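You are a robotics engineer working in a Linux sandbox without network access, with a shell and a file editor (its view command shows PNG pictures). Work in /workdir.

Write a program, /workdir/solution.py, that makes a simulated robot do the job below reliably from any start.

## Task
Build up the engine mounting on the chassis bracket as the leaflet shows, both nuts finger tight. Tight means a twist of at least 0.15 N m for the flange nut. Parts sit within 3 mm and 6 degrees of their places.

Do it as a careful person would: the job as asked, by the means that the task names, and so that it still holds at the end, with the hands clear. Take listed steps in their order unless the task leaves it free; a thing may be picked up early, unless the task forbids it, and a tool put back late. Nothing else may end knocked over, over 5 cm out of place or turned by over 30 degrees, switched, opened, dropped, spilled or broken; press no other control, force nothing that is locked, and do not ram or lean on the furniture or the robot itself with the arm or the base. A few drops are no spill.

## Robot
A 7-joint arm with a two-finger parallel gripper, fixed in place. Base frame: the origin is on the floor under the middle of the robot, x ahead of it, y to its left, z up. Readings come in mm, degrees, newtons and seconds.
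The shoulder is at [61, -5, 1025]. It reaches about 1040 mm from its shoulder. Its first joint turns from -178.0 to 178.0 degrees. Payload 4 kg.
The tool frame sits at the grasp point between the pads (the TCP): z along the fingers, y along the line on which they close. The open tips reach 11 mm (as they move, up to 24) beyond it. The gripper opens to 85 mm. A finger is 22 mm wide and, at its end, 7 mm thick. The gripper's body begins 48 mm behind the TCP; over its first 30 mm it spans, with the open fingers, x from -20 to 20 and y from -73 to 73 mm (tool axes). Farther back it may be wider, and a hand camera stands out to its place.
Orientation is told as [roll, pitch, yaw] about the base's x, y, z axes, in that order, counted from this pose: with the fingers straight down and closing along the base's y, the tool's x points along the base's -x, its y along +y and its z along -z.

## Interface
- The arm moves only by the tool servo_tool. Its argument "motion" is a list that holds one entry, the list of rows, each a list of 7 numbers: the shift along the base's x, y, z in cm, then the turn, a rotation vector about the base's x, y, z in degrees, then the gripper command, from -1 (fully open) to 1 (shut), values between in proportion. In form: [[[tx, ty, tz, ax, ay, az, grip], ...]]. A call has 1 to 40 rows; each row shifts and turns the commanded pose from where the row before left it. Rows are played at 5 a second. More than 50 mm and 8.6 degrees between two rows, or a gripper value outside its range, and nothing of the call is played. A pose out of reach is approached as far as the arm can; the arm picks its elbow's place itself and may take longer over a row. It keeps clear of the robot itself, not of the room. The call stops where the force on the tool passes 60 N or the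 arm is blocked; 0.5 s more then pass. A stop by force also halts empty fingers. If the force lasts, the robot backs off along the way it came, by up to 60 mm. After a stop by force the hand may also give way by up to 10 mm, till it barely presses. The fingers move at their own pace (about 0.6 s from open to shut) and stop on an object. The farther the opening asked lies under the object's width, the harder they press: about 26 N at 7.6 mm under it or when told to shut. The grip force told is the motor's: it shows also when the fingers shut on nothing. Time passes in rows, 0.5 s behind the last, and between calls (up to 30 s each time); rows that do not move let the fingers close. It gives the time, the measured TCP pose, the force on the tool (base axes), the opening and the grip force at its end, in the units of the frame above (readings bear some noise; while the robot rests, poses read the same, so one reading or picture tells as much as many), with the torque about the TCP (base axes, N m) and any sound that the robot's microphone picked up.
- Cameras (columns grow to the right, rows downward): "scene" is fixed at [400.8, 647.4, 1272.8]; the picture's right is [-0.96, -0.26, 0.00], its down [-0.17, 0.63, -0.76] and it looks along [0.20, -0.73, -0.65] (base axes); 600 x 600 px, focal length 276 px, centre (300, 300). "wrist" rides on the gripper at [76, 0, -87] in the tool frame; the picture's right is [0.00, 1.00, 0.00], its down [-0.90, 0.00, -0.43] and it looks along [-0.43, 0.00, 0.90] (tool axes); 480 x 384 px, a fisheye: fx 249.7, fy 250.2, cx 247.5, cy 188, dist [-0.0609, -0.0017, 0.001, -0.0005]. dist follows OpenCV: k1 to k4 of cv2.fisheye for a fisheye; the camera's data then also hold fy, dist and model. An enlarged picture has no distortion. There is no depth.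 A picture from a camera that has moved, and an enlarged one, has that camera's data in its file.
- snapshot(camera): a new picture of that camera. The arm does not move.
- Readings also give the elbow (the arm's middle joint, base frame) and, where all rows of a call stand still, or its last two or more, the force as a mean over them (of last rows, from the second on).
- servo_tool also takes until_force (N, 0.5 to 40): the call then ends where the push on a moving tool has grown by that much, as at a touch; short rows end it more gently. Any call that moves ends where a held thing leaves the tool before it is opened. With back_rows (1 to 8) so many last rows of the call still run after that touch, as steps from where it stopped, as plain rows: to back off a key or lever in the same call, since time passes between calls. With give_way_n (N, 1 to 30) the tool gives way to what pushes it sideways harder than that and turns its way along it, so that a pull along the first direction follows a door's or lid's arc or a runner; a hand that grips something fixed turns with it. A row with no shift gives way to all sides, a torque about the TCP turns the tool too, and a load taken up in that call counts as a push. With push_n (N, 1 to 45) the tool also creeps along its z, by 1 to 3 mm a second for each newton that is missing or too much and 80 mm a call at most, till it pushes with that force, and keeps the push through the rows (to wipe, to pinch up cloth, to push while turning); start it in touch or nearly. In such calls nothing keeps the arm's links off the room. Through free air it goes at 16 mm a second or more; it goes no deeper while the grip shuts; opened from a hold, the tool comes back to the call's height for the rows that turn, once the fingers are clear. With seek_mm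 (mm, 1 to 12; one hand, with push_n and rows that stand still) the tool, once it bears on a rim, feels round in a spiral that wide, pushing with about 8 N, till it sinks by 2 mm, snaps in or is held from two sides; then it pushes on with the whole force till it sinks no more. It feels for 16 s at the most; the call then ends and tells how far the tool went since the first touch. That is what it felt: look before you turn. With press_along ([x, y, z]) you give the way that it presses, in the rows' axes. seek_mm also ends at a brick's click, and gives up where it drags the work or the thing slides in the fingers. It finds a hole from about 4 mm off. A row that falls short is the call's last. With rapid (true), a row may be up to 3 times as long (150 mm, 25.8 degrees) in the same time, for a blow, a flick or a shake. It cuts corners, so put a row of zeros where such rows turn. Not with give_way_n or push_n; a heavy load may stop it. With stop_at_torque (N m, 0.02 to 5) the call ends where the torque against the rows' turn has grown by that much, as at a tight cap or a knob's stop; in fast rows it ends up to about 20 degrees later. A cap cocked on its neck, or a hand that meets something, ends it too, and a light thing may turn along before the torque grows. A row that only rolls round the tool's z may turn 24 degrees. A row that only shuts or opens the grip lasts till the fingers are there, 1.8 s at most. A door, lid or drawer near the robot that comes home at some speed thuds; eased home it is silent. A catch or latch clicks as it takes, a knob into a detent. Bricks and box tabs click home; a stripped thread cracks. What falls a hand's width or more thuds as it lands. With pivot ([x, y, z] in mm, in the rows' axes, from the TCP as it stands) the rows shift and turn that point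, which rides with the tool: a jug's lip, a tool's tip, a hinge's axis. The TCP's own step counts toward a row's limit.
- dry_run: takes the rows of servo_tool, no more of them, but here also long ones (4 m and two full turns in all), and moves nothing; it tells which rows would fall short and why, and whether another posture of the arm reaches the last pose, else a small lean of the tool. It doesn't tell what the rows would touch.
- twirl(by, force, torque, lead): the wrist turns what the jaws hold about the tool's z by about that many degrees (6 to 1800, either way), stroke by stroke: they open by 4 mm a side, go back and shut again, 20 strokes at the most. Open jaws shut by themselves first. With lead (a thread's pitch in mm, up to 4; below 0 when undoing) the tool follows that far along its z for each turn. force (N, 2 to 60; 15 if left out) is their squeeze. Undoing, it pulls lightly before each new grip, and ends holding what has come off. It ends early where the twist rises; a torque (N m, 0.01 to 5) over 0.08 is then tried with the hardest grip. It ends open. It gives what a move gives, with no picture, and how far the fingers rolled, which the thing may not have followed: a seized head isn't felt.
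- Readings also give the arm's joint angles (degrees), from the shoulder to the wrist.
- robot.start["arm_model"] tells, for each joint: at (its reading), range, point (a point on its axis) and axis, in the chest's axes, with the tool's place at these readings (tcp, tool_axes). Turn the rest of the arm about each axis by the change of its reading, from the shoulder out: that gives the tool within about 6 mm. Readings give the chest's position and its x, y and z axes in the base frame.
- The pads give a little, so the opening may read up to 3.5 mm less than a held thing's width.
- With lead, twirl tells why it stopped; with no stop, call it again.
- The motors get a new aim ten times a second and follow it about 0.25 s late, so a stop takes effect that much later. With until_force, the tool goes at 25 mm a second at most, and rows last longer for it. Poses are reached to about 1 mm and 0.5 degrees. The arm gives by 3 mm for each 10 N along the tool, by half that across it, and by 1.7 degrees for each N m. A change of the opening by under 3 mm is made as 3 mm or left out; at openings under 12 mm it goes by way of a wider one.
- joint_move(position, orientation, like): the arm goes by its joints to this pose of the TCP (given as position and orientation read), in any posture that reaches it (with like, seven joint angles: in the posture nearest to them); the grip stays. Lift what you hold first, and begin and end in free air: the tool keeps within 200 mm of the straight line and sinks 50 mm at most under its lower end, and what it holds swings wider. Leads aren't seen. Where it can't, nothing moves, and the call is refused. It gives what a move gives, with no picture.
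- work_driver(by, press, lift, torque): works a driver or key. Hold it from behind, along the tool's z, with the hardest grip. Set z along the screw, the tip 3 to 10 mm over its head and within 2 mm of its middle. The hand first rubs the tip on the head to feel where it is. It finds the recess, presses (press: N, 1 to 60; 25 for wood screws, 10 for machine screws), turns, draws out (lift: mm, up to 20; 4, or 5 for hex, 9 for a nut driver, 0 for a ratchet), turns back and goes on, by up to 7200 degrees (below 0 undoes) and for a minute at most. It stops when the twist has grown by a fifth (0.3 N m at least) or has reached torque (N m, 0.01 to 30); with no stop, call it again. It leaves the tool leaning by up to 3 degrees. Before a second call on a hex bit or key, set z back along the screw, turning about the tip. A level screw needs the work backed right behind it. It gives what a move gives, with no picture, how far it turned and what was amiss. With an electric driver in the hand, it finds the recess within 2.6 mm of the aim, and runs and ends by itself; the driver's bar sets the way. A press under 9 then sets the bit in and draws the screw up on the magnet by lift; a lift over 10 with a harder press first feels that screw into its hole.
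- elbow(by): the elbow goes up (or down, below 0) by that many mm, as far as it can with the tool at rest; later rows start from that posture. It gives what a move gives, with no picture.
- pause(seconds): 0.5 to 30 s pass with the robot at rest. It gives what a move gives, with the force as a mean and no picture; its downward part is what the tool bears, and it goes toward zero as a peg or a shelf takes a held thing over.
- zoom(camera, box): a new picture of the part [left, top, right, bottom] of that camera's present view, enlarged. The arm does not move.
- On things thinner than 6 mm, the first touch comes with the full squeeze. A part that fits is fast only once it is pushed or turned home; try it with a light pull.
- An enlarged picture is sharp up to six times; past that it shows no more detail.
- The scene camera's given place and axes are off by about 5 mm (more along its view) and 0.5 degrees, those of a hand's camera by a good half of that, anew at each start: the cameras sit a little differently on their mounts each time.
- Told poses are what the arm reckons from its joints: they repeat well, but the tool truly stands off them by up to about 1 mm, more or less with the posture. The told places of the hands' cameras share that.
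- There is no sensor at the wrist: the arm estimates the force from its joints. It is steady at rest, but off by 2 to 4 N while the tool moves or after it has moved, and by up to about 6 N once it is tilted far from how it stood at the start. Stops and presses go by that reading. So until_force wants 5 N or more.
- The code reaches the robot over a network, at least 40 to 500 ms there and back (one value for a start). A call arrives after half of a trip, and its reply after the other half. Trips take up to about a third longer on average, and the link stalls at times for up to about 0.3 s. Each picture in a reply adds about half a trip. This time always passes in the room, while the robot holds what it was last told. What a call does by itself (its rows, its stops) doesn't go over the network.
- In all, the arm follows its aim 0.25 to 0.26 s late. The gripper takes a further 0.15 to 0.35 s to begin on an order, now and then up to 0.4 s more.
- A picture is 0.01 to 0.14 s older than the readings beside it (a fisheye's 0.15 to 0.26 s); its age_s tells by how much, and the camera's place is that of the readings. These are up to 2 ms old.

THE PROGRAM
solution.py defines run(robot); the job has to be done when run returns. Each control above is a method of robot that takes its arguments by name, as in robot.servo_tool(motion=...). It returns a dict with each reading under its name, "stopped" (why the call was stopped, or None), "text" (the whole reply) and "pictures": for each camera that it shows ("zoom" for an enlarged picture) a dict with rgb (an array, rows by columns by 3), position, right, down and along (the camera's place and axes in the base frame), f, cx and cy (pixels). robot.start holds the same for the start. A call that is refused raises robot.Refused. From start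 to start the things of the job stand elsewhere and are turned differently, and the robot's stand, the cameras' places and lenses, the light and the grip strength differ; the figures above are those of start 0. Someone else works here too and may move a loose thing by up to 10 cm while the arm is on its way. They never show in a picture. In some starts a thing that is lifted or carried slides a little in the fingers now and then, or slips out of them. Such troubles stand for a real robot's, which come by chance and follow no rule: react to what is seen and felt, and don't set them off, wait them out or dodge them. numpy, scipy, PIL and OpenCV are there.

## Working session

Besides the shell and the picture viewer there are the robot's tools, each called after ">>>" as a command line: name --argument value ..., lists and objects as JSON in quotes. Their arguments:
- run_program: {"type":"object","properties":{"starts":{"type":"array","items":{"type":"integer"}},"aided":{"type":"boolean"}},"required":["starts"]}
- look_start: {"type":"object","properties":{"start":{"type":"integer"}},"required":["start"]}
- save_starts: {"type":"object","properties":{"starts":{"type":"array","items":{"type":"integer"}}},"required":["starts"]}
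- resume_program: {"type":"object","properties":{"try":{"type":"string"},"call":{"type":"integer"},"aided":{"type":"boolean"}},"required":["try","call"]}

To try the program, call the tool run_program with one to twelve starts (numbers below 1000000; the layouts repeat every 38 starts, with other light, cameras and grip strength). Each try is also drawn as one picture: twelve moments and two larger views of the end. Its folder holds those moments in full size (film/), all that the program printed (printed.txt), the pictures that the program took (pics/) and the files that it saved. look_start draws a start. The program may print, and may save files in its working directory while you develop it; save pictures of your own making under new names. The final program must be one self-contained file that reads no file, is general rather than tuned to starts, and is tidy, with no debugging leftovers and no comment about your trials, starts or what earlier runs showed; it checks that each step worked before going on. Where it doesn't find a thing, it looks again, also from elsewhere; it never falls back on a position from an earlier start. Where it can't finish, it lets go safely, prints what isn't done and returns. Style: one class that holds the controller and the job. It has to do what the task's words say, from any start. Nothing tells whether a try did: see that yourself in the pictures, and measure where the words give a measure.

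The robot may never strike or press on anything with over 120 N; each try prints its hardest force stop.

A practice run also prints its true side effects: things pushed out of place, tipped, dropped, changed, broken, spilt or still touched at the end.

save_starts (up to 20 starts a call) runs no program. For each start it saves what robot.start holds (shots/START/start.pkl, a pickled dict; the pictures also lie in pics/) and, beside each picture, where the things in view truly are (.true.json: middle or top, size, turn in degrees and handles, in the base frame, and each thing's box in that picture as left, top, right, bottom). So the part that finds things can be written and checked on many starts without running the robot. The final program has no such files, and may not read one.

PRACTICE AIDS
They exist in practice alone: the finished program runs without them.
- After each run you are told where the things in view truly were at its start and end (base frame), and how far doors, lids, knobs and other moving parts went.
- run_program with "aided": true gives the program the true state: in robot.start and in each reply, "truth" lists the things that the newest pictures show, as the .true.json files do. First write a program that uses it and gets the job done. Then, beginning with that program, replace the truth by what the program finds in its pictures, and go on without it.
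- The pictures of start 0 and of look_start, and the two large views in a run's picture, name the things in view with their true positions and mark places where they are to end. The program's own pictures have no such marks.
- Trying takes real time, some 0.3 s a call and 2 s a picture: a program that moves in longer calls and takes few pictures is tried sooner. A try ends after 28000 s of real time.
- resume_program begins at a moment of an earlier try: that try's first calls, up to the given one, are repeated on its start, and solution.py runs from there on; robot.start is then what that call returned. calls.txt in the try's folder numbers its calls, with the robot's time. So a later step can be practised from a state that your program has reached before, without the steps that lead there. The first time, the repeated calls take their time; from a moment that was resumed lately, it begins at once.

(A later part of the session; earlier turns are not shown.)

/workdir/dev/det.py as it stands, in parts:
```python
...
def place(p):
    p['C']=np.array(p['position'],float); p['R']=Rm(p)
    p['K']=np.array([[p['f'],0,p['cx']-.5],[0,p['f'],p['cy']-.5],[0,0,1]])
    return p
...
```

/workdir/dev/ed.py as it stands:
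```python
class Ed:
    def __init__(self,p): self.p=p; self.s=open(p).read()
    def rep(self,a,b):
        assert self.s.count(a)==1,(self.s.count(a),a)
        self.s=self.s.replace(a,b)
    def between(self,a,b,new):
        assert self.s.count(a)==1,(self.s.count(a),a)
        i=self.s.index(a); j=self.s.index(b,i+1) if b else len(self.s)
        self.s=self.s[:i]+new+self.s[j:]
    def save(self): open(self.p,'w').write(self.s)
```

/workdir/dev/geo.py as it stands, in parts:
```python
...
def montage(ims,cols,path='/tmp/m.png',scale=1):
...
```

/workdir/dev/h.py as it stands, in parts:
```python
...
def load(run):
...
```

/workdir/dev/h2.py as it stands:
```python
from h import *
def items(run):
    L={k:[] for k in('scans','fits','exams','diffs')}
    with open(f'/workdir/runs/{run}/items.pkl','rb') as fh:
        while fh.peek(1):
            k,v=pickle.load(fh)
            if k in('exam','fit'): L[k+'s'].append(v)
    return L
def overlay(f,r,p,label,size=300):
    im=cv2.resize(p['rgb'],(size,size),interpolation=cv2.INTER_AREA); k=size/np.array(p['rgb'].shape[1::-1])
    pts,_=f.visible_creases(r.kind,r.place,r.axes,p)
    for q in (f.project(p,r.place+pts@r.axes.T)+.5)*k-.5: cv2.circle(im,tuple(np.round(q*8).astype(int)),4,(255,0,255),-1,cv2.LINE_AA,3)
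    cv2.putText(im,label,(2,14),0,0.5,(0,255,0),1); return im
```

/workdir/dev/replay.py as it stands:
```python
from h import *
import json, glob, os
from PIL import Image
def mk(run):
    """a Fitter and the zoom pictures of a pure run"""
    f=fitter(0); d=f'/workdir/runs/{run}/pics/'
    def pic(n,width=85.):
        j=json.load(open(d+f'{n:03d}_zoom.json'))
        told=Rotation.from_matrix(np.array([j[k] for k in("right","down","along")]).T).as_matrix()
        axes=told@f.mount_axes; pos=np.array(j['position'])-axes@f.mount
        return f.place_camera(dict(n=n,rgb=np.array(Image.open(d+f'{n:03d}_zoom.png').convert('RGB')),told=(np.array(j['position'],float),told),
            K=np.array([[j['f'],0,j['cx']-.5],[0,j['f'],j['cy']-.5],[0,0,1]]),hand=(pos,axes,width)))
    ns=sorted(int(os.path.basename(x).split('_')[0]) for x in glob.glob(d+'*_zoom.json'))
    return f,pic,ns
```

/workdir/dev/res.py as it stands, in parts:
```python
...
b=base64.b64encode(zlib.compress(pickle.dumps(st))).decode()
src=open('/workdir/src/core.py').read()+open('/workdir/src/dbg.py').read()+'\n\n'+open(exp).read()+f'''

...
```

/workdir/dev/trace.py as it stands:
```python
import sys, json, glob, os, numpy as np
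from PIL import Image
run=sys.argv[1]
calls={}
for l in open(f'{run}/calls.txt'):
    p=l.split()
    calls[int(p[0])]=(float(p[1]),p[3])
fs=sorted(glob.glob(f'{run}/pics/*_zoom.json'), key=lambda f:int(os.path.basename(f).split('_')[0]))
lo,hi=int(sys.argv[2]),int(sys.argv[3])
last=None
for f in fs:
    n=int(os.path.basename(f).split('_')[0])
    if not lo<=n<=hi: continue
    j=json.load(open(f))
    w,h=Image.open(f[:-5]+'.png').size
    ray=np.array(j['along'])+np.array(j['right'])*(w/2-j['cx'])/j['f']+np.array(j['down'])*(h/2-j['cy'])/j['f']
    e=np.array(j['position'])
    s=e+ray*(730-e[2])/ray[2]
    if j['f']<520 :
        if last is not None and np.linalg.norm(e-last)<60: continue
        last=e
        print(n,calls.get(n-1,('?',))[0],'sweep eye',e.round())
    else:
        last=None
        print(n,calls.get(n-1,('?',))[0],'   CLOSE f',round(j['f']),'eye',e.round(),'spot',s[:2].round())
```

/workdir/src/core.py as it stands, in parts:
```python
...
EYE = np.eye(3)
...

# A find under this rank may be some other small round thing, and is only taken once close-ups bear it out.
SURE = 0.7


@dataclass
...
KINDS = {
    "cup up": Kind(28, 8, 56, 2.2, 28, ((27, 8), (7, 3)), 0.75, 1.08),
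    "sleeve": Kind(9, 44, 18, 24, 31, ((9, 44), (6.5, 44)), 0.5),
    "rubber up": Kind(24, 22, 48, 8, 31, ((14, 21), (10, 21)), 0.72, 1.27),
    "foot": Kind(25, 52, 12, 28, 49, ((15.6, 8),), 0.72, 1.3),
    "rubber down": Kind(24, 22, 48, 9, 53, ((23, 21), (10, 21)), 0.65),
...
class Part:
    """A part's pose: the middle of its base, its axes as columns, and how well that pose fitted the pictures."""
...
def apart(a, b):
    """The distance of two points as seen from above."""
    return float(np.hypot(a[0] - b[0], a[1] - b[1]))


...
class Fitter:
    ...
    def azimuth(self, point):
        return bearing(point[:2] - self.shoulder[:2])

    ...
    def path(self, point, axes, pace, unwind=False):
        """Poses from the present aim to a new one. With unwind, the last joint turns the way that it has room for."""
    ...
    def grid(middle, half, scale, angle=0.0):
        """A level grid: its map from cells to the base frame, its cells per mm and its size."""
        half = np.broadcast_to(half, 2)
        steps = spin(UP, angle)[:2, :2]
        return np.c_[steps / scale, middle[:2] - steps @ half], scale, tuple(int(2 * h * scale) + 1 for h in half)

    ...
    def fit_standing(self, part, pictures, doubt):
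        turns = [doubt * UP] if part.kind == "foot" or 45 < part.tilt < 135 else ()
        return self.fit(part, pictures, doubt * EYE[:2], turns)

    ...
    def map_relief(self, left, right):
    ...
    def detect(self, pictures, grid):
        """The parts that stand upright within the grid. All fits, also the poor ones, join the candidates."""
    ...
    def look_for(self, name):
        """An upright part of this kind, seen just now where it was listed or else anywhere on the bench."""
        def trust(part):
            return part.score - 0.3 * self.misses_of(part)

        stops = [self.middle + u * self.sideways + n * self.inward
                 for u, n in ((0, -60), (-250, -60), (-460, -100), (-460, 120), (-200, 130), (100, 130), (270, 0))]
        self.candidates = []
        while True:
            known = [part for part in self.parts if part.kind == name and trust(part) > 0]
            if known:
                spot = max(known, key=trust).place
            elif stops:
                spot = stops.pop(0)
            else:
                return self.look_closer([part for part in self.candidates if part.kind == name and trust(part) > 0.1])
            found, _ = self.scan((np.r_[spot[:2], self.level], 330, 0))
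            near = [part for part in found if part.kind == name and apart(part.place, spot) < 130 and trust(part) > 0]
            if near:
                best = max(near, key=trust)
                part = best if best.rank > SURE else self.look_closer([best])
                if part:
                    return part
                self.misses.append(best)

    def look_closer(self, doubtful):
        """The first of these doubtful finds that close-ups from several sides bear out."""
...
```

>>> run_program --starts '[31,153,155,157,160,162,165,168,170,181,183]' --aided false

```text
start 31: the program ran to its end; ended at 1707 s after 864 calls; force stops 0; side effects: none; picture: runs/050_start31/film.png
truly, at the start (base frame, mm): 
truly, at the end (base frame, mm): cup washer middle [510.0, 317.0, 752.0], turned 157.0 degrees; cup washer middle [511.0, 316.0, 794.0], turned 149.0 degrees; cup washer middle [592.0, 235.0, 752.0], turned 17.0 degrees; cup washer middle [593.0, 235.0, 794.0], turned 154.0 degrees; engine arm middle [552.0, 276.0, 795.0], turned -45.0 degrees; flange nut middle [511.0, 317.0, 805.0], turned -138.0 degrees; flange nut middle [593.0, 235.0, 805.0], turned -156.0 degrees; chassis bracket middle [552.0, 276.0, 764.0], turned -45.0 degrees; tile chip middle [471.0, 405.0, 724.0], turned -3.0 degrees; rusty mount middle [737.0, -30.0, 789.0], turned 45.0 degrees; pebble middle [470.0, 454.0, 724.0], turned -58.0 degrees

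start 153: the program ran to its end; ended at 1420 s after 756 calls; force stops 0; side effects: none; picture: runs/050_start153/film.png
truly, at the start (base frame, mm): 
truly, at the end (base frame, mm): cup washer middle [522.0, 234.0, 752.0], turned -36.0 degrees; rubber cushion middle [440.0, 316.0, 762.0], turned -6.0 degrees; rubber cushion middle [440.0, 316.0, 784.0], turned 147.0 degrees; cup washer middle [440.0, 316.0, 794.0], turned 124.0 degrees; cup washer middle [440.0, 317.0, 752.0], turned 57.0 degrees; cup washer middle [522.0, 235.0, 794.0], turned -82.0 degrees; engine arm middle [481.0, 275.0, 795.0], turned -45.0 degrees; flange nut middle [522.0, 234.0, 805.0], turned -131.0 degrees; flange nut middle [440.0, 316.0, 805.0], turned -30.0 degrees; chassis bracket middle [481.0, 275.0, 764.0], turned -45.0 degrees; tile chip middle [401.0, 405.0, 724.0], turned -3.0 degrees; rusty mount middle [666.0, -30.0, 789.0], turned 45.0 degrees; pebble middle [399.0, 454.0, 724.0], turned -58.0 degrees

start 155: the program ran to its end; ended at 1388 s after 732 calls; force stops 0; side effects: none; picture: runs/050_start155/film.png
truly, at the start (base frame, mm): 
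truly, at the end (base frame, mm): cup washer middle [510.0, 247.0, 752.0], turned -130.0 degrees; cup washer middle [510.0, 246.0, 794.0], turned -94.0 degrees; cup washer middle [592.0, 164.0, 752.0], turned 74.0 degrees; cup washer middle [592.0, 165.0, 794.0], turned 145.0 degrees; engine arm middle [551.0, 206.0, 795.0], turned -45.0 degrees; flange nut middle [510.0, 246.0, 805.0], turned -80.0 degrees; flange nut middle [592.0, 164.0, 805.0], turned 96.0 degrees; chassis bracket middle [551.0, 205.0, 764.0], turned -45.0 degrees; tile chip middle [471.0, 334.0, 724.0], turned -3.0 degrees; rusty mount middle [737.0, -100.0, 789.0], turned 45.0 degrees; pebble middle [470.0, 383.0, 724.0], turned -58.0 degrees; grease nipple middle [247.0, 409.0, 753.0], turned -135.0 degrees; dust cap middle [192.0, 354.0, 742.0], turned -135.0 degrees

start 157: the program ran to its end; ended at 1485 s after 752 calls; force stops 0; side effects: none; picture: runs/050_start157/film.png
truly, at the start (base frame, mm): 
truly, at the end (base frame, mm): rubber cushion middle [628.0, 198.0, 762.0], turned -72.0 degrees; cup washer middle [546.0, 282.0, 794.0], turned -74.0 degrees; cup washer middle [627.0, 199.0, 794.0], turned -55.0 degrees; engine arm middle [587.0, 241.0, 795.0], turned 135.0 degrees; flange nut middle [546.0, 281.0, 805.0], turned -100.0 degrees; flange nut middle [628.0, 199.0, 805.0], turned 120.0 degrees; chassis bracket middle [587.0, 240.0, 764.0], turned -45.0 degrees; tile chip middle [507.0, 370.0, 724.0], turned -3.0 degrees; rusty mount middle [772.0, -65.0, 789.0], turned 45.0 degrees; pebble middle [505.0, 418.0, 724.0], turned -58.0 degrees

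start 160: the program ran to its end; ended at 1685 s after 839 calls; force stops 0; side effects: none; picture: runs/050_start160/film.png
truly, at the start (base frame, mm): 
truly, at the end (base frame, mm): rubber cushion middle [512.0, 316.0, 762.0], turned 122.0 degrees; cup washer middle [511.0, 317.0, 794.0], turned -133.0 degrees; cup washer middle [511.0, 317.0, 752.0], turned 9.0 degrees; rubber cushion middle [511.0, 317.0, 784.0], turned -120.0 degrees; cup washer middle [593.0, 234.0, 794.0], turned 167.0 degrees; engine arm middle [552.0, 275.0, 795.0], turned -45.0 degrees; flange nut middle [593.0, 235.0, 805.0], turned 81.0 degrees; flange nut middle [511.0, 317.0, 805.0], turned 143.0 degrees; chassis bracket middle [552.0, 276.0, 764.0], turned -45.0 degrees; tile chip middle [471.0, 405.0, 724.0], turned -3.0 degrees; rusty mount middle [737.0, -30.0, 789.0], turned 45.0 degrees; pebble middle [470.0, 454.0, 724.0], turned -58.0 degrees
The cup up slipped out of the fingers; going after it.
The cup up slipped out of the fingers; going after it.

start 162: the program ran to its end; ended at 1537 s after 725 calls; force stops 0; side effects: none; picture: runs/050_start162/film.png
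truly, at the start (base frame, mm): 
truly, at the end (base frame, mm): cup washer middle [629.0, 199.0, 752.0], turned -119.0 degrees; rubber cushion middle [546.0, 282.0, 762.0], turned -27.0 degrees; rubber cushion middle [627.0, 200.0, 784.0], turned -58.0 degrees; cup washer middle [545.0, 281.0, 794.0], turned -120.0 degrees; cup washer middle [546.0, 282.0, 752.0], turned -79.0 degrees; rubber cushion middle [628.0, 199.0, 762.0], turned -85.0 degrees; rubber cushion middle [546.0, 281.0, 784.0], turned 143.0 degrees; cup washer middle [628.0, 200.0, 794.0], turned 123.0 degrees; engine arm middle [586.0, 241.0, 795.0], turned -45.0 degrees; flange nut middle [546.0, 281.0, 805.0], turned -127.0 degrees; flange nut middle [628.0, 199.0, 805.0], turned -6.0 degrees; chassis bracket middle [587.0, 240.0, 764.0], turned -45.0 degrees; tile chip middle [507.0, 370.0, 724.0], turned -3.0 degrees; rusty mount middle [772.0, -65.0, 789.0], turned 45.0 degrees; pebble middle [505.0, 419.0, 724.0], turned -58.0 degrees; grease nipple middle [282.0, 445.0, 753.0], turned -135.0 degrees

start 165: the program ran to its end; ended at 1437 s after 732 calls; force stops 0; side effects: none; picture: runs/050_start165/film.png
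truly, at the start (base frame, mm): 
truly, at the end (base frame, mm): cup washer middle [510.0, 317.0, 752.0], turned -41.0 degrees; rubber cushion middle [511.0, 316.0, 762.0], turned -156.0 degrees; rubber cushion middle [511.0, 317.0, 784.0], turned -170.0 degrees; cup washer middle [592.0, 235.0, 794.0], turned 143.0 degrees; cup washer middle [592.0, 235.0, 752.0], turned -113.0 degrees; rubber cushion middle [592.0, 235.0, 784.0], turned -125.0 degrees; cup washer middle [511.0, 318.0, 794.0], turned -75.0 degrees; engine arm middle [552.0, 276.0, 795.0], turned -45.0 degrees; flange nut middle [593.0, 235.0, 805.0], turned 142.0 degrees; flange nut middle [511.0, 317.0, 805.0], turned 22.0 degrees; chassis bracket middle [552.0, 276.0, 764.0], turned -45.0 degrees; tile chip middle [471.0, 405.0, 724.0], turned -3.0 degrees; rusty mount middle [737.0, -30.0, 789.0], turned 45.0 degrees; pebble middle [470.0, 454.0, 724.0], turned -58.0 degrees

start 168: the program ran to its end; ended at 1372 s after 771 calls; force stops 0; side effects: none; picture: runs/050_start168/film.png
truly, at the start (base frame, mm): 
truly, at the end (base frame, mm): cup washer middle [546.0, 352.0, 752.0], turned -146.0 degrees; rubber cushion middle [546.0, 352.0, 762.0], turned -109.0 degrees; rubber cushion middle [546.0, 352.0, 784.0], turned -132.0 degrees; cup washer middle [546.0, 352.0, 794.0], turned 165.0 degrees; cup washer middle [628.0, 271.0, 794.0], turned 145.0 degrees; engine arm middle [587.0, 312.0, 795.0], turned -45.0 degrees; flange nut middle [546.0, 352.0, 805.0], turned -141.0 degrees; flange nut middle [628.0, 270.0, 805.0], turned -98.0 degrees; chassis bracket middle [587.0, 311.0, 764.0], turned -45.0 degrees; tile chip middle [507.0, 440.0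, 724.0], turned -3.0 degrees; rusty mount middle [772.0, 6.0, 789.0], turned 45.0 degrees; pebble middle [505.0, 489.0, 724.0], turned -58.0 degrees
The sleeve slipped out of the fingers; going after it.

start 170: the program ran to its end; ended at 1566 s after 782 calls; force stops 0; side effects: none; picture: runs/050_start170/film.png
truly, at the start (base frame, mm): 
truly, at the end (base frame, mm): cup washer middle [592.0, 235.0, 752.0], turned -76.0 degrees; rubber cushion middle [511.0, 316.0, 762.0], turned -139.0 degrees; rubber cushion middle [512.0, 317.0, 784.0], turned -134.0 degrees; cup washer middle [593.0, 235.0, 794.0], turned 153.0 degrees; cup washer middle [511.0, 317.0, 752.0], turned -146.0 degrees; rubber cushion middle [594.0, 234.0, 784.0], turned 161.0 degrees; cup washer middle [511.0, 318.0, 794.0], turned -92.0 degrees; engine arm middle [552.0, 275.0, 795.0], turned 135.0 degrees; flange nut middle [510.0, 317.0, 805.0], turned 4.0 degrees; flange nut middle [592.0, 235.0, 805.0], turned 111.0 degrees; chassis bracket middle [551.0, 276.0, 764.0], turned -45.0 degrees; tile chip middle [471.0, 405.0, 724.0], turned -3.0 degrees; rusty mount middle [737.0, -30.0, 789.0], turned 45.0 degrees; pebble middle [470.0, 454.0, 724.0], turned -58.0 degrees; leaflet middle [820.0, 424.0, 853.0], turned -45.0 degrees
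The cup up slipped out of the fingers; going after it.

start 181: the program ran to its end; ended at 1427 s after 768 calls; force stops 0; side effects: none; picture: runs/050_start181/film.png
truly, at the start (base frame, mm): 
truly, at the end (base frame, mm): cup washer middle [510.0, 317.0, 752.0], turned -157.0 degrees; rubber cushion middle [511.0, 316.0, 762.0], turned -72.0 degrees; cup washer middle [510.0, 317.0, 794.0], turned -165.0 degrees; rubber cushion middle [511.0, 316.0, 784.0], turned 170.0 degrees; cup washer middle [593.0, 234.0, 794.0], turned -90.0 degrees; engine arm middle [552.0, 275.0, 795.0], turned -45.0 degrees; flange nut middle [593.0, 235.0, 805.0], turned -130.0 degrees; flange nut middle [510.0, 317.0, 805.0], turned 19.0 degrees; chassis bracket middle [552.0, 276.0, 764.0], turned -45.0 degrees; tile chip middle [471.0, 405.0, 724.0], turned -3.0 degrees; rusty mount middle [737.0, -30.0, 789.0], turned 45.0 degrees; pebble middle [470.0, 454.0, 724.0], turned -58.0 degrees

start 183: the program ran to its end; ended at 1499 s after 798 calls; force stops 0; side effects: none; picture: runs/050_start183/film.png
truly, at the start (base frame, mm): 
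truly, at the end (base frame, mm): cup washer middle [510.0, 317.0, 752.0], turned 157.0 degrees; rubber cushion middle [511.0, 316.0, 762.0], turned 111.0 degrees; rubber cushion middle [510.0, 316.0, 784.0], turned 95.0 degrees; cup washer middle [511.0, 317.0, 794.0], turned 147.0 degrees; cup washer middle [592.0, 235.0, 794.0], turned 149.0 degrees; engine arm middle [552.0, 275.0, 795.0], turned -45.0 degrees; flange nut middle [510.0, 317.0, 805.0], turned -144.0 degrees; flange nut middle [592.0, 235.0, 805.0], turned -157.0 degrees; chassis bracket middle [551.0, 276.0, 764.0], turned -45.0 degrees; tile chip middle [471.0, 405.0, 724.0], turned -3.0 degrees; rusty mount middle [737.0, -30.0, 789.0], turned 45.0 degrees; pebble middle [470.0, 454.0, 724.0], turned -58.0 degrees
The rubber down slipped out of the fingers; going after it.
```

```bash
cd /workdir; python3 - <<'E'
import cv2,numpy as np
ims=[]
for s in (31,153,155,157,160,162,165,168,170,181,183):
    im=cv2.imread(f'runs/050_start{s}/film.png')[600:,700:1220]
    im=cv2.resize(im,(430,331),interpolation=cv2.INTER_AREA); cv2.putText(im,str(s),(4,320),0,0.8,(255,255,0),2); ims.append(im)
ims.append(np.zeros_like(ims[0]))
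cv2.imwrite('/tmp/m.png',np.vstack([np.hstack(ims[i:i+4]) for i in range(0,12,4)]))
E
for s in 31 153 155 157 160 162 165 168 170 181 183; do echo "$s twirls $(grep -c twirl runs/050_start$s/calls.txt) same-file $(cmp -s solution.py runs/050_start$s/solution.py && echo yes) printed: $(cat runs/050_start$s/printed.txt | xargs)"; done; python3 dev/trace.py runs/050_start31 225 440 | cut -c1-80
```

```text
31 twirls 8 same-file yes printed: 
153 twirls 8 same-file yes printed: 
155 twirls 8 same-file yes printed: 
157 twirls 8 same-file yes printed: 
160 twirls 8 same-file yes printed: The cup up slipped out of the fingers; going after it. The cup up slipped out of the fingers; going after it.
162 twirls 8 same-file yes printed: 
165 twirls 8 same-file yes printed: 
168 twirls 8 same-file yes printed: The sleeve slipped out of the fingers; going after it.
170 twirls 8 same-file yes printed: The cup up slipped out of the fingers; going after it.
181 twirls 8 same-file yes printed: 
183 twirls 8 same-file yes printed: The rubber down slipped out of the fingers; going after it.
227 373.4    CLOSE f 981 eye [615. 209. 972.] spot [573. 252.]
233 387.5    CLOSE f 1308 eye [646. 180. 940.] spot [578. 247.]
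234 387.7    CLOSE f 1416 eye [646. 180. 940.] spot [563. 261.]
238 390.6 sweep eye [ 520.  248. 1093.]
256 414.9 sweep eye [ 680.   78. 1049.]
264 430.3 sweep eye [ 803. -102. 1048.]
274 446.4 sweep eye [ 888.   49. 1049.]
283 467.4 sweep eye [ 778.  245. 1049.]
292 479.5 sweep eye [ 562.  455. 1049.]
300 497.6 sweep eye [ 346.  483. 1048.]
310 516.6    CLOSE f 1149 eye [248. 468. 990.] spot [251. 478.]
313 522.8    CLOSE f 1023 eye [128. 493. 991.] spot [255. 476.]
315 526.0    CLOSE f 1024 eye [352. 405. 991.] spot [246. 481.]
318 531.2    CLOSE f 1330 eye [290. 580. 991.] spot [249. 473.]
321 537.4 sweep eye [ 230.  485. 1049.]
331 553.3    CLOSE f 1249 eye [284. 544. 899.] spot [244. 473.]
334 555.8 sweep eye [ 227.  485. 1048.]
344 575.8    CLOSE f 1242 eye [208. 544. 898.] spot [249. 473.]
356 590.9 sweep eye [ 498.  254. 1049.]
365 608.1 sweep eye [ 680.   77. 1047.]
373 624.8 sweep eye [ 802. -103. 1048.]
383 637.0 sweep eye [ 886.   47. 1048.]
392 656.8 sweep eye [ 778.  243. 1048.]
402 665.3    CLOSE f 1249 eye [779. 304. 905.] spot [709. 293.]
408 669.0    CLOSE f 951 eye [780. 306. 860.] spot [707. 292.]
413 687.1    CLOSE f 952 eye [569. 280. 954.] spot [458. 343.]
418 694.0    CLOSE f 952 eye [569. 283. 956.] spot [457. 346.]
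422 702.2    CLOSE f 948 eye [569. 282. 956.] spot [458. 344.]
428 714.5    CLOSE f 1316 eye [565. 261. 940.] spot [496. 328.]
429 716.5    CLOSE f 1416 eye [565. 261. 940.] spot [482. 343.]
432 719.9 sweep eye [ 520.  247. 1093.]
```

View /tmp/m.png

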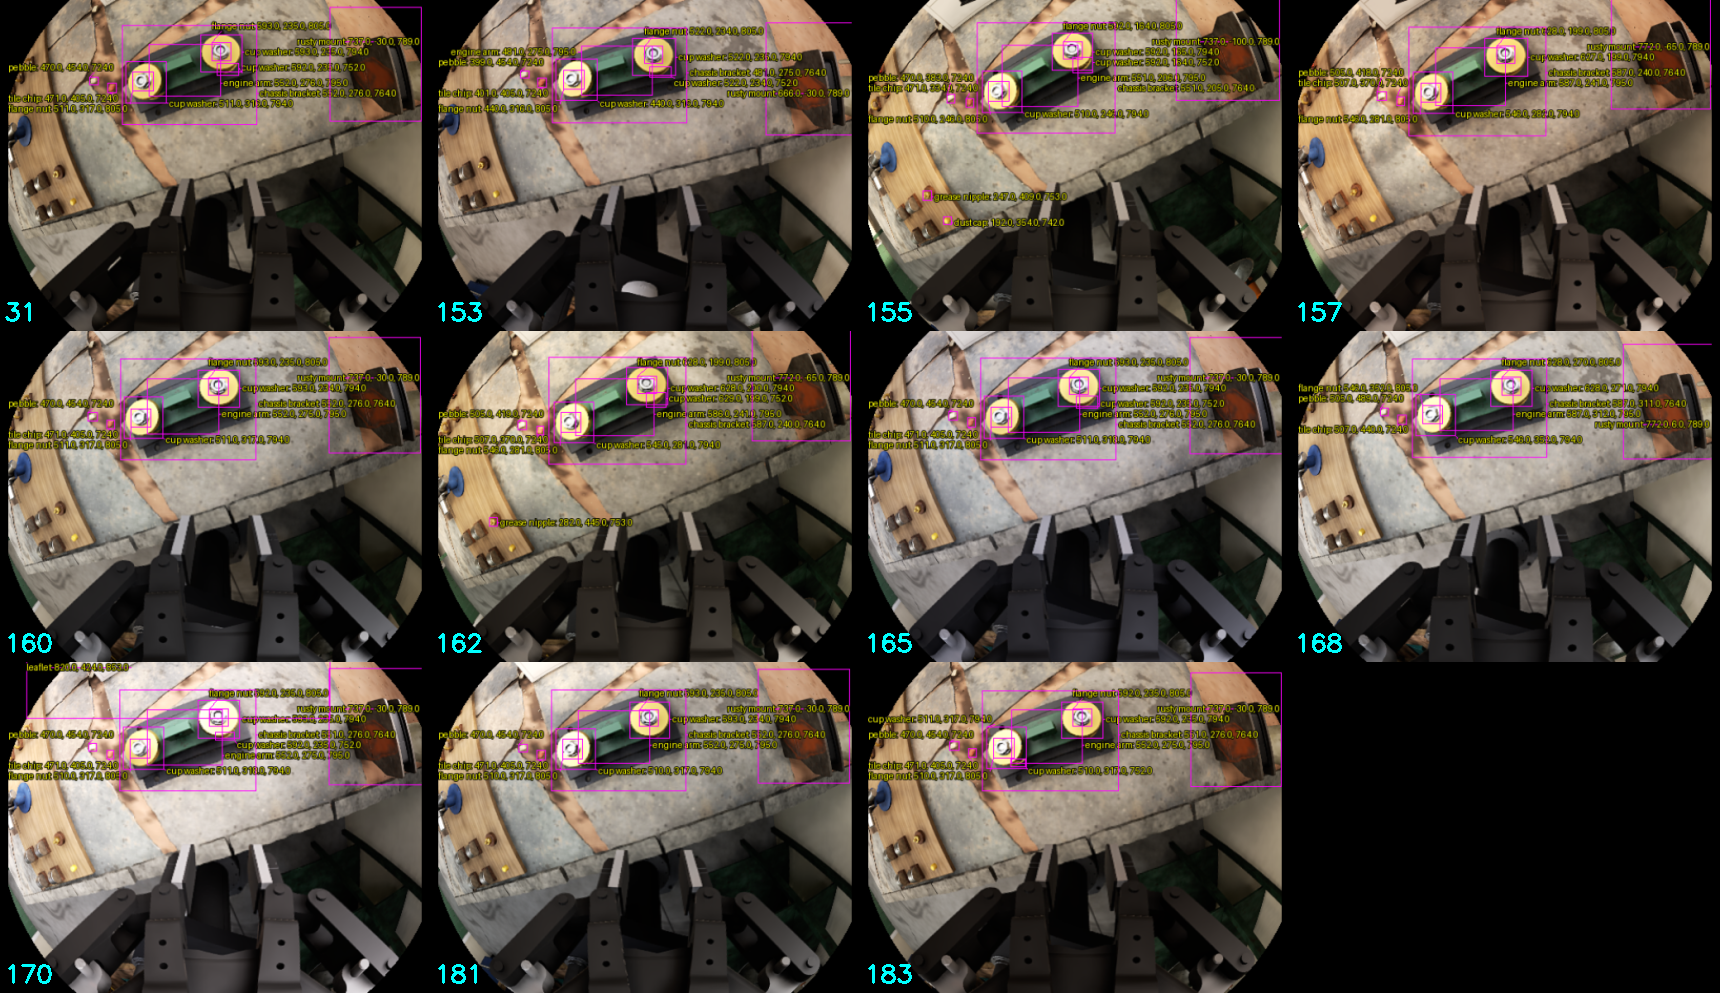

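```bash
cd /workdir; sed -n 306,357p runs/050_start31/calls.txt | xargs; ls runs/050_start31/pics | grep -E "^3(3|4|5)[0-9]_.*png" | xargs; cd dev; cat > r50.py <<'E'
from replay import *
from h2 import overlay
f,pic,ns=mk('050_start31')
vars(f).update(pickle.load(open('/tmp/f31.pkl','rb')))
for first in (300,321,334):
    P=[pic(n) for n in [n for n in ns if n>=first][:6]]
    eye=(P[0]['eye']+P[3]['eye'])/2; spot=np.r_[eye[:2],f.level]
    f.map_relief(P[:3],P[3:]); f.candidates=[]
    found=f.detect(P,f.grid(spot,(300,170),1.0,f.azimuth(spot)+90))
    print(first,spot.round(),[(p.kind,p.place[:2].round().tolist(),round(p.score,2)) for p in found if p.kind=='sleeve'])
    nip=[p for p in f.candidates if p.kind=='sleeve' and apart(p.place,(248,479))<10][0]
P=[pic(n) for n in (310,313,315,318)]
print([(k,round(f.fit_standing(Part(k,nip.place,EYE),P,2.0).score,2)) for k in KINDS])
ims=[]
for n in (331,344,402):
    p=pic(n,34); r=f.fit_standing(nip if n<400 else Part('sleeve',np.array([713,295,f.level]),EYE),[p],2.0); print(n,r.score); ims.append(overlay(f,r,p,f'{n} {r.score:.2f}'))
montage(ims,3)
E
python3 r50.py; cd ..; python3 dev/trace.py runs/050_start183 225 480 | cut -c1-80 | head -40
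```

```text
306 512.3 s servo_tool 307 514.9 s servo_tool 308 515.1 s zoom 309 516.6 s servo_tool 310 519.7 s servo_tool 311 521.3 s servo_tool 312 522.8 s servo_tool 313 524.4 s servo_tool 314 526.0 s servo_tool 315 527.9 s servo_tool 316 529.5 s servo_tool 317 531.2 s servo_tool 318 533.0 s servo_tool 319 537.2 s servo_tool 320 537.4 s zoom 321 537.8 s zoom 322 538.2 s zoom 323 540.1 s servo_tool 324 540.4 s zoom 325 540.7 s zoom 326 541.1 s zoom 327 552.2 s servo_tool 328 552.5 s zoom 329 552.9 s zoom 330 553.3 s zoom 331 555.2 s servo_tool 332 555.4 s zoom 333 555.8 s zoom 334 556.2 s zoom 335 566.6 s servo_tool 336 566.9 s zoom 337 567.3 s zoom 338 567.7 s zoom 339 569.6 s servo_tool 340 569.8 s zoom 341 570.2 s zoom 342 570.6 s zoom 343 575.8 s servo_tool 344 578.1 s servo_tool 345 578.4 s zoom 346 578.8 s zoom 347 579.1 s zoom 348 581.0 s servo_tool 349 581.3 s zoom 350 581.7 s zoom 351 582.1 s zoom 352 587.5 s servo_tool 353 590.2 s servo_tool 354 590.5 s zoom 355 590.9 s zoom 356 591.3 s zoom 357 593.2 s servo_tool
331_zoom.png 334_zoom.png 335_zoom.png 336_zoom.png 338_zoom.png 339_zoom.png 340_zoom.png 344_zoom.png 356_zoom.png 357_zoom.png 358_zoom.png
300 [363. 465. 719.] [('sleeve', [250.0, 478.0], 0.63)]
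321 [250. 471. 719.] [('sleeve', [246.0, 478.0], 0.78)]
334 [247. 471. 719.] [('sleeve', [246.0, 478.0], 0.78)]
[('cup up', 0.15), ('sleeve', 0.31), ('rubber up', 0.26), ('foot', 0.05), ('rubber down', 0.2), ('cup down', 0.15), ('nut', 0.28)]
331 0.26820548892877233
344 0.39733476968974846
402 0.8994062485062352
227 344.2    CLOSE f 1314 eye [647. 182. 941.] spot [579. 250.]
228 344.4    CLOSE f 1409 eye [647. 182. 941.] spot [565. 264.]
231 350.9 sweep eye [ 520.  250. 1089.]
241 363.2 sweep eye [ 704.  317. 1050.]
251 380.6    CLOSE f 1255 eye [775. 319. 906.] spot [709. 296.]
256 387.8    CLOSE f 954 eye [775. 319. 862.] spot [707. 296.]
261 390.3    CLOSE f 954 eye [558. 272. 957.] spot [469. 361.]
267 395.1    CLOSE f 953 eye [557. 272. 957.] spot [471. 360.]
272 397.6    CLOSE f 948 eye [557. 272. 957.] spot [471. 360.]
283 422.4    CLOSE f 1310 eye [565. 265. 940.] spot [497. 332.]
284 426.0    CLOSE f 1409 eye [565. 265. 940.] spot [483. 346.]
287 429.4 sweep eye [ 520.  250. 1089.]
296 445.5 sweep eye [ 772.  280. 1049.]
306 457.9    CLOSE f 1092 eye [823. 274. 893.] spot [779. 259.]
313 462.7    CLOSE f 840 eye [822. 274. 854.] spot [779. 259.]
318 465.2    CLOSE f 839 eye [636. 224. 950.] spot [559. 246.]
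321 476.2    CLOSE f 844 eye [636. 224. 951.] spot [559. 247.]
324 481.4    CLOSE f 847 eye [636. 225. 950.] spot [560. 246.]
332 493.6    CLOSE f 1283 eye [647. 182. 940.] spot [584. 246.]
333 493.7    CLOSE f 1409 eye [647. 182. 940.] spot [565. 265.]
336 498.4 sweep eye [ 520.  250. 1089.]
345 509.4 sweep eye [ 618.  439. 1049.]
355 527.3    CLOSE f 1077 eye [683. 464. 881.] spot [630. 421.]
362 533.4    CLOSE f 830 eye [682. 463. 843.] spot [630. 422.]
368 537.4    CLOSE f 829 eye [575. 301. 937.] spot [457. 335.]
373 551.2    CLOSE f 834 eye [575. 301. 939.] spot [457. 336.]
378 559.5    CLOSE f 841 eye [575. 300. 939.] spot [458. 335.]
389 574.4    CLOSE f 1275 eye [565. 265. 941.] spot [501. 328.]
390 575.9    CLOSE f 1400 eye [565. 265. 941.] spot [483. 347.]
393 579.3 sweep eye [ 520.  250. 1089.]
402 594.5 sweep eye [ 448.  200. 1049.]
412 602.8 sweep eye [509. 124. 907.]
424 620.4 sweep eye [606. 222. 954.]
444 650.7 sweep eye [ 521.  250. 1089.]
453 658.8 sweep eye [ 587.  120. 1049.]
463 675.7    CLOSE f 1080 eye [666. 111. 874.] spot [590.  99.]
471 685.5    CLOSE f 831 eye [666. 112. 837.] spot [590.  99.]
476 697.3    CLOSE f 831 eye [647. 182. 932.] spot [546. 286.]
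```

View /tmp/m.png

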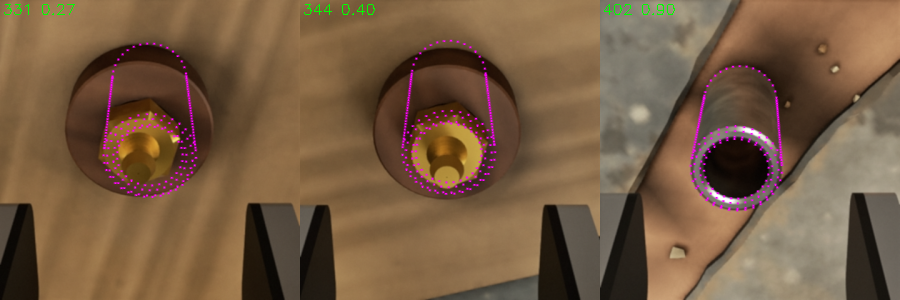

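```bash
cd /workdir; python3 - <<'E'
import glob,os,re,numpy as np
run='runs/050_start31'
calls=[l.split() for l in open(run+'/calls.txt')]
z=[i for i,c in enumerate(calls) if c[3]=='zoom']
ns=sorted(int(os.path.basename(x).split('_')[0]) for x in glob.glob(run+'/pics/*_zoom.json'))
print(len(z),len(ns))
m=dict(zip(ns,z))
for a,b in((331,334),(344,356),(402,408)):
    print(a,[(c[1],c[3][:5]) for c in calls[m[a]:m[b]+1]])
for fn in sorted(glob.glob('runs/04[1-8]*/printed.txt')+glob.glob('runs/03[6-9]*/printed.txt')):
    t=open(fn).read()
    for k in('nut','sleeve'):
        P=[]
        for u,n,s in re.findall(k+r'\((-?\d+),(-?\d+)\)([\d.]+)',t):
            p=np.array([float(u),float(n)])
            for q in P:
                if np.linalg.norm(q[0]-p)<8: q[1].append(float(s)); break
            else: P.append((p,[float(s)]))
        if len(P)>2: print(fn[5:18],k,[(q[0].astype(int).tolist(),len(q[1]),max(q[1])) for q in P])
E
```

```text
364 364
331 [('493.1', 'zoom'), ('495.4', 'servo'), ('497.3', 'servo'), ('497.6', 'zoom')]
344 [('515.1', 'zoom'), ('516.6', 'servo'), ('519.7', 'servo'), ('521.3', 'servo'), ('522.8', 'servo'), ('524.4', 'servo'), ('526.0', 'servo'), ('527.9', 'servo'), ('529.5', 'servo'), ('531.2', 'servo'), ('533.0', 'servo'), ('537.2', 'servo'), ('537.4', 'zoom')]
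402 [('606.6', 'zoom'), ('608.1', 'servo'), ('611.1', 'servo'), ('612.7', 'servo'), ('614.2', 'servo'), ('616.4', 'servo'), ('616.6', 'zoom')]
036_start76/p sleeve [([-357, 85], 2, 0.85), ([-104, 150], 3, 0.89), ([355, -67], 2, 0.58)]
036_start77/p sleeve [([-62, 98], 3, 0.88), ([-296, -180], 2, 0.85), ([357, -69], 2, 0.56)]
036_start78/p sleeve [([89, 92], 3, 0.86), ([-127, 44], 5, 0.84), ([359, -73], 3, 0.69)]
036_start79/p sleeve [([-29, 150], 4, 0.87), ([-113, 98], 5, 0.84), ([358, -65], 2, 0.61)]
036_start81/p sleeve [([-128, 79], 4, 0.75), ([-127, 119], 3, 0.83), ([362, -68], 1, 0.5)]
036_start82/p sleeve [([-196, -50], 2, 0.75), ([-144, 52], 5, 0.78), ([354, -66], 1, 0.58)]
036_start83/p sleeve [([-139, 167], 3, 0.86), ([-189, -73], 4, 0.78), ([349, -71], 2, 0.57)]
036_start84/p sleeve [([-207, 97], 3, 0.78), ([-123, 127], 2, 0.78), ([360, -67], 3, 0.58)]
036_start88/p sleeve [([142, -51], 2, 0.9), ([-13, 99], 3, 0.9), ([357, -59], 2, 0.55)]
038_start115/ sleeve [([-61, 102], 4, 0.77), ([-295, -176], 2, 0.73), ([359, -61], 1, 0.58)]
038_start130/ sleeve [([34, 103], 3, 0.84), ([-159, 54], 4, 0.76), ([355, -68], 1, 0.58)]
038_start191/ sleeve [([-67, 103], 4, 0.77), ([-301, -175], 2, 0.69), ([352, -60], 1, 0.6)]
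041_start194/ sleeve [([-162, 31], 4, 0.82), ([-134, 155], 4, 0.83), ([358, -63], 1, 0.55)]
041_start57/p sleeve [([-103, 145], 4, 0.84), ([-134, -76], 3, 0.81), ([360, -62], 1, 0.57)]
041_start80/p sleeve [([-163, 25], 4, 0.8), ([-135, 148], 4, 0.84), ([357, -70], 1, 0.57)]
042_start115/ sleeve [([-61, 102], 3, 0.78), ([-295, -176], 2, 0.79), ([359, -64], 2, 0.57)]
042_start125/ sleeve [([-57, 92], 4, 0.78), ([-166, 77], 3, 0.81), ([359, -67], 3, 0.65)]
042_start194/ sleeve [([-164, 32], 3, 0.88), ([-135, 155], 3, 0.85), ([356, -63], 1, 0.57)]
042_start80/p sleeve [([-161, 27], 3, 0.89), ([-132, 150], 4, 0.86), ([359, -68], 1, 0.52)]
042_start85/p nut [([-168, -161], 6, 0.81), ([236, 185], 3, 0.78), ([106, -183], 1, 0.52)]
042_start85/p sleeve [([-116, 106], 4, 0.89), ([-225, 141], 4, 0.88), ([360, -82], 2, 0.62)]
042_start86/p sleeve [([-301, 33], 2, 0.86), ([-162, 114], 3, 0.79), ([-65, -15], 1, 0.52), ([365, -64], 3, 0.59)]
042_start87/p sleeve [([-61, 91], 3, 0.89), ([-170, 76], 5, 0.84), ([358, -71], 2, 0.66)]
042_start90/p sleeve [([-130, 39], 3, 0.83), ([-215, 26], 2, 0.83), ([357, -67], 2, 0.64)]
042_start91/p sleeve [([-241, 124], 3, 0.84), ([-28, 93], 4, 0.92), ([355, -69], 3, 0.57)]
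044_start115/ nut [([19, 123], 8, 0.8), ([261, 151], 13, 0.74), ([20, 133], 10, 0.79)]
046_start114/ sleeve [([-96, 151], 2, 0.89), ([-349, 86], 3, 0.81), ([364, -67], 2, 0.54)]
046_start116/ nut [([-226, -65], 13, 0.8), ([247, 34], 8, 0.77), ([3, 83], 2, 0.8)]
046_start116/ sleeve [([88, 97], 3, 0.79), ([-129, 49], 6, 0.84), ([-40, 145], 1, 0.83), ([358, -66], 1, 0.62)]
046_start117/ sleeve [([-119, 103], 5, 0.85), ([-34, 152], 4, 0.84), ([346, -77], 2, 0.55)]
046_start118/ nut [([-158, -25], 8, 0.79), ([276, 129], 4, 0.81), ([256, 79], 1, 0.82)]
046_start118/ sleeve [([-162, 30], 3, 0.81), ([-134, 152], 4, 0.88), ([357, -65], 1, 0.51)]
046_start119/ sleeve [([-129, 121], 3, 0.89), ([-130, 81], 4, 0.81), ([360, -67], 1, 0.54)]
046_start120/ sleeve [([-190, -45], 3, 0.75), ([-135, 55], 4, 0.84), ([357, -81], 11, 0.59)]
046_start92/p nut [([-251, 139], 6, 0.83), ([233, 113], 6, 0.77), ([-206, 52], 2, 0.82)]
046_start92/p sleeve [([27, 98], 6, 0.84), ([-163, 43], 5, 0.83), ([355, -66], 2, 0.56)]
046_start93/p nut [([-343, 71], 6, 0.86), ([247, 153], 3, 0.83), ([80, 48], 1, 0.64)]
046_start93/p sleeve [([-171, -30], 6, 0.82), ([-127, 26], 6, 0.9), ([361, -70], 2, 0.66)]
046_start94/p sleeve [([157, 131], 2, 0.86), ([-215, 67], 3, 0.72), ([356, -78], 2, 0.59)]
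046_start95/p sleeve [([-101, 140], 3, 0.9), ([-133, -82], 4, 0.81), ([362, -71], 1, 0.55)]
048_start20/p sleeve [([-146, 111], 3, 0.84), ([-87, 94], 4, 0.79), ([359, -80], 2, 0.6)]
048_start21/p sleeve [([123, 27], 4, 0.95), ([-118, 150], 3, 0.89), ([-49, 158], 2, 0.87), ([354, -76], 1, 0.56)]
048_start22/p sleeve [([-142, 112], 2, 0.83), ([17, 88], 4, 0.94), ([357, -70], 2, 0.63)]
048_start23/p sleeve [([-342, 121], 3, 0.8), ([-162, 42], 3, 0.77), ([355, -77], 2, 0.61)]
048_start24/p sleeve [([137, 73], 2, 0.88), ([-180, 26], 5, 0.72), ([361, -79], 2, 0.64)]
048_start25/p sleeve [([-136, 34], 4, 0.81), ([-114, 127], 3, 0.91), ([361, -71], 2, 0.61)]
048_start26/p sleeve [([-361, 138], 3, 0.89), ([-55, 96], 8, 0.84), ([360, -63], 2, 0.58)]
048_start27/p sleeve [([-255, -179], 2, 0.9), ([-130, 83], 4, 0.78), ([358, -62], 1, 0.59)]
048_start28/p sleeve [([-78, 99], 5, 0.87), ([-171, 69], 4, 0.83), ([357, -75], 2, 0.69)]
048_start29/p nut [([-149, 17], 17, 0.81), ([218, 192], 6, 0.82), ([153, -123], 2, 0.8)]
048_start29/p sleeve [([-44, 102], 3, 0.89), ([-148, -130], 3, 0.81), ([357, -67], 4, 0.69), ([249, -125], 1, 0.51)]
```

```bash
cd /workdir; cat > /tmp/e.py <<'E'
import sys; sys.path.insert(0,'dev')
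from ed import Ed
e=Ed('src/core.py')
e.rep("""
# A find under this rank may be some other small round thing, and is only taken once close-ups bear it out.
SURE = 0.7
""","")
e.rep("""                part = best if best.rank > SURE else self.look_closer([best])
""","""                # From above, other small hardware can pass for a sleeve or a nut.
                part = self.look_closer([best]) if name in ("sleeve", "nut") else best
""")
e.save()
E
python3 /tmp/e.py; diff dev/core_050.py src/core.py; grep -n SURE src/core.py; awk 'length>120' src/core.py; cp src/core.py solution.py; cp src/core.py dev/core_051.py; python3 -c "import solution" && echo ok; sed -n 856,902p solution.py; ls runs | sed 's/.*start//' | sort -nu | xargs
```

```text
47,49d46
< # A find under this rank may be some other small round thing, and is only taken once close-ups bear it out.
< SURE = 0.7
< 
882c879,880
<                 part = best if best.rank > SURE else self.look_closer([best])
---
>                 # From above, other small hardware can pass for a sleeve or a nut.
>                 part = self.look_closer([best]) if name in ("sleeve", "nut") else best
ok
        self.stamp_assembly()
        return found, (left, right)

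    def look_for(self, name):
        """An upright part of this kind, seen just now where it was listed or else anywhere on the bench."""
        def trust(part):
            return part.score - 0.3 * self.misses_of(part)

        stops = [self.middle + u * self.sideways + n * self.inward
                 for u, n in ((0, -60), (-250, -60), (-460, -100), (-460, 120), (-200, 130), (100, 130), (270, 0))]
        self.candidates = []
        while True:
            known = [part for part in self.parts if part.kind == name and trust(part) > 0]
            if known:
                spot = max(known, key=trust).place
            elif stops:
                spot = stops.pop(0)
            else:
                return self.look_closer([part for part in self.candidates if part.kind == name and trust(part) > 0.1])
            found, _ = self.scan((np.r_[spot[:2], self.level], 330, 0))
            near = [part for part in found if part.kind == name and apart(part.place, spot) < 130 and trust(part) > 0]
            if near:
                best = max(near, key=trust)
                # From above, other small hardware can pass for a sleeve or a nut.
                part = self.look_closer([best]) if name in ("sleeve", "nut") else best
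                if part:
                    return part
                self.misses.append(best)

    def look_closer(self, doubtful):
        """The first of these doubtful finds that close-ups from several sides bear out."""
        doubtful = [part for part in doubtful if part.score > 0.33 and self.plausible(part)
                    and not any(other.covers(part.place) and other.rank > 1.1 * part.rank for other in self.parts)]
        for _ in range(4):
            if not doubtful:
                break
            part = max(doubtful, key=lambda found: found.score)
            doubtful = [other for other in doubtful if apart(other.place, part.place) > 15]
            pictures = self.views_of(part.kind, part.centre)
            seen = max((self.fit_standing(Part(name, part.place, part.axes), pictures, 2.0) for name in KINDS),
                       key=lambda found: found.score)
            if seen.kind == part.kind and seen.score > 0.45:
                self.scan((seen.place, 330, 0))
                return seen
        return None

    def plausible(self, part):
0 1 2 3 4 5 6 7 8 9 10 11 12 13 14 15 16 17 18 19 20 21 22 23 24 25 26 27 28 29 30 31 32 33 34 35 36 37 38 39 40 41 42 43 44 45 46 47 48 49 50 51 52 53 54 55 56 57 76 77 78 79 80 81 82 83 84 85 86 87 88 89 90 91 92 93 94 95 114 115 116 117 118 119 120 125 130 134 135 153 155 157 160 162 165 168 170 181 183 191 194
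```

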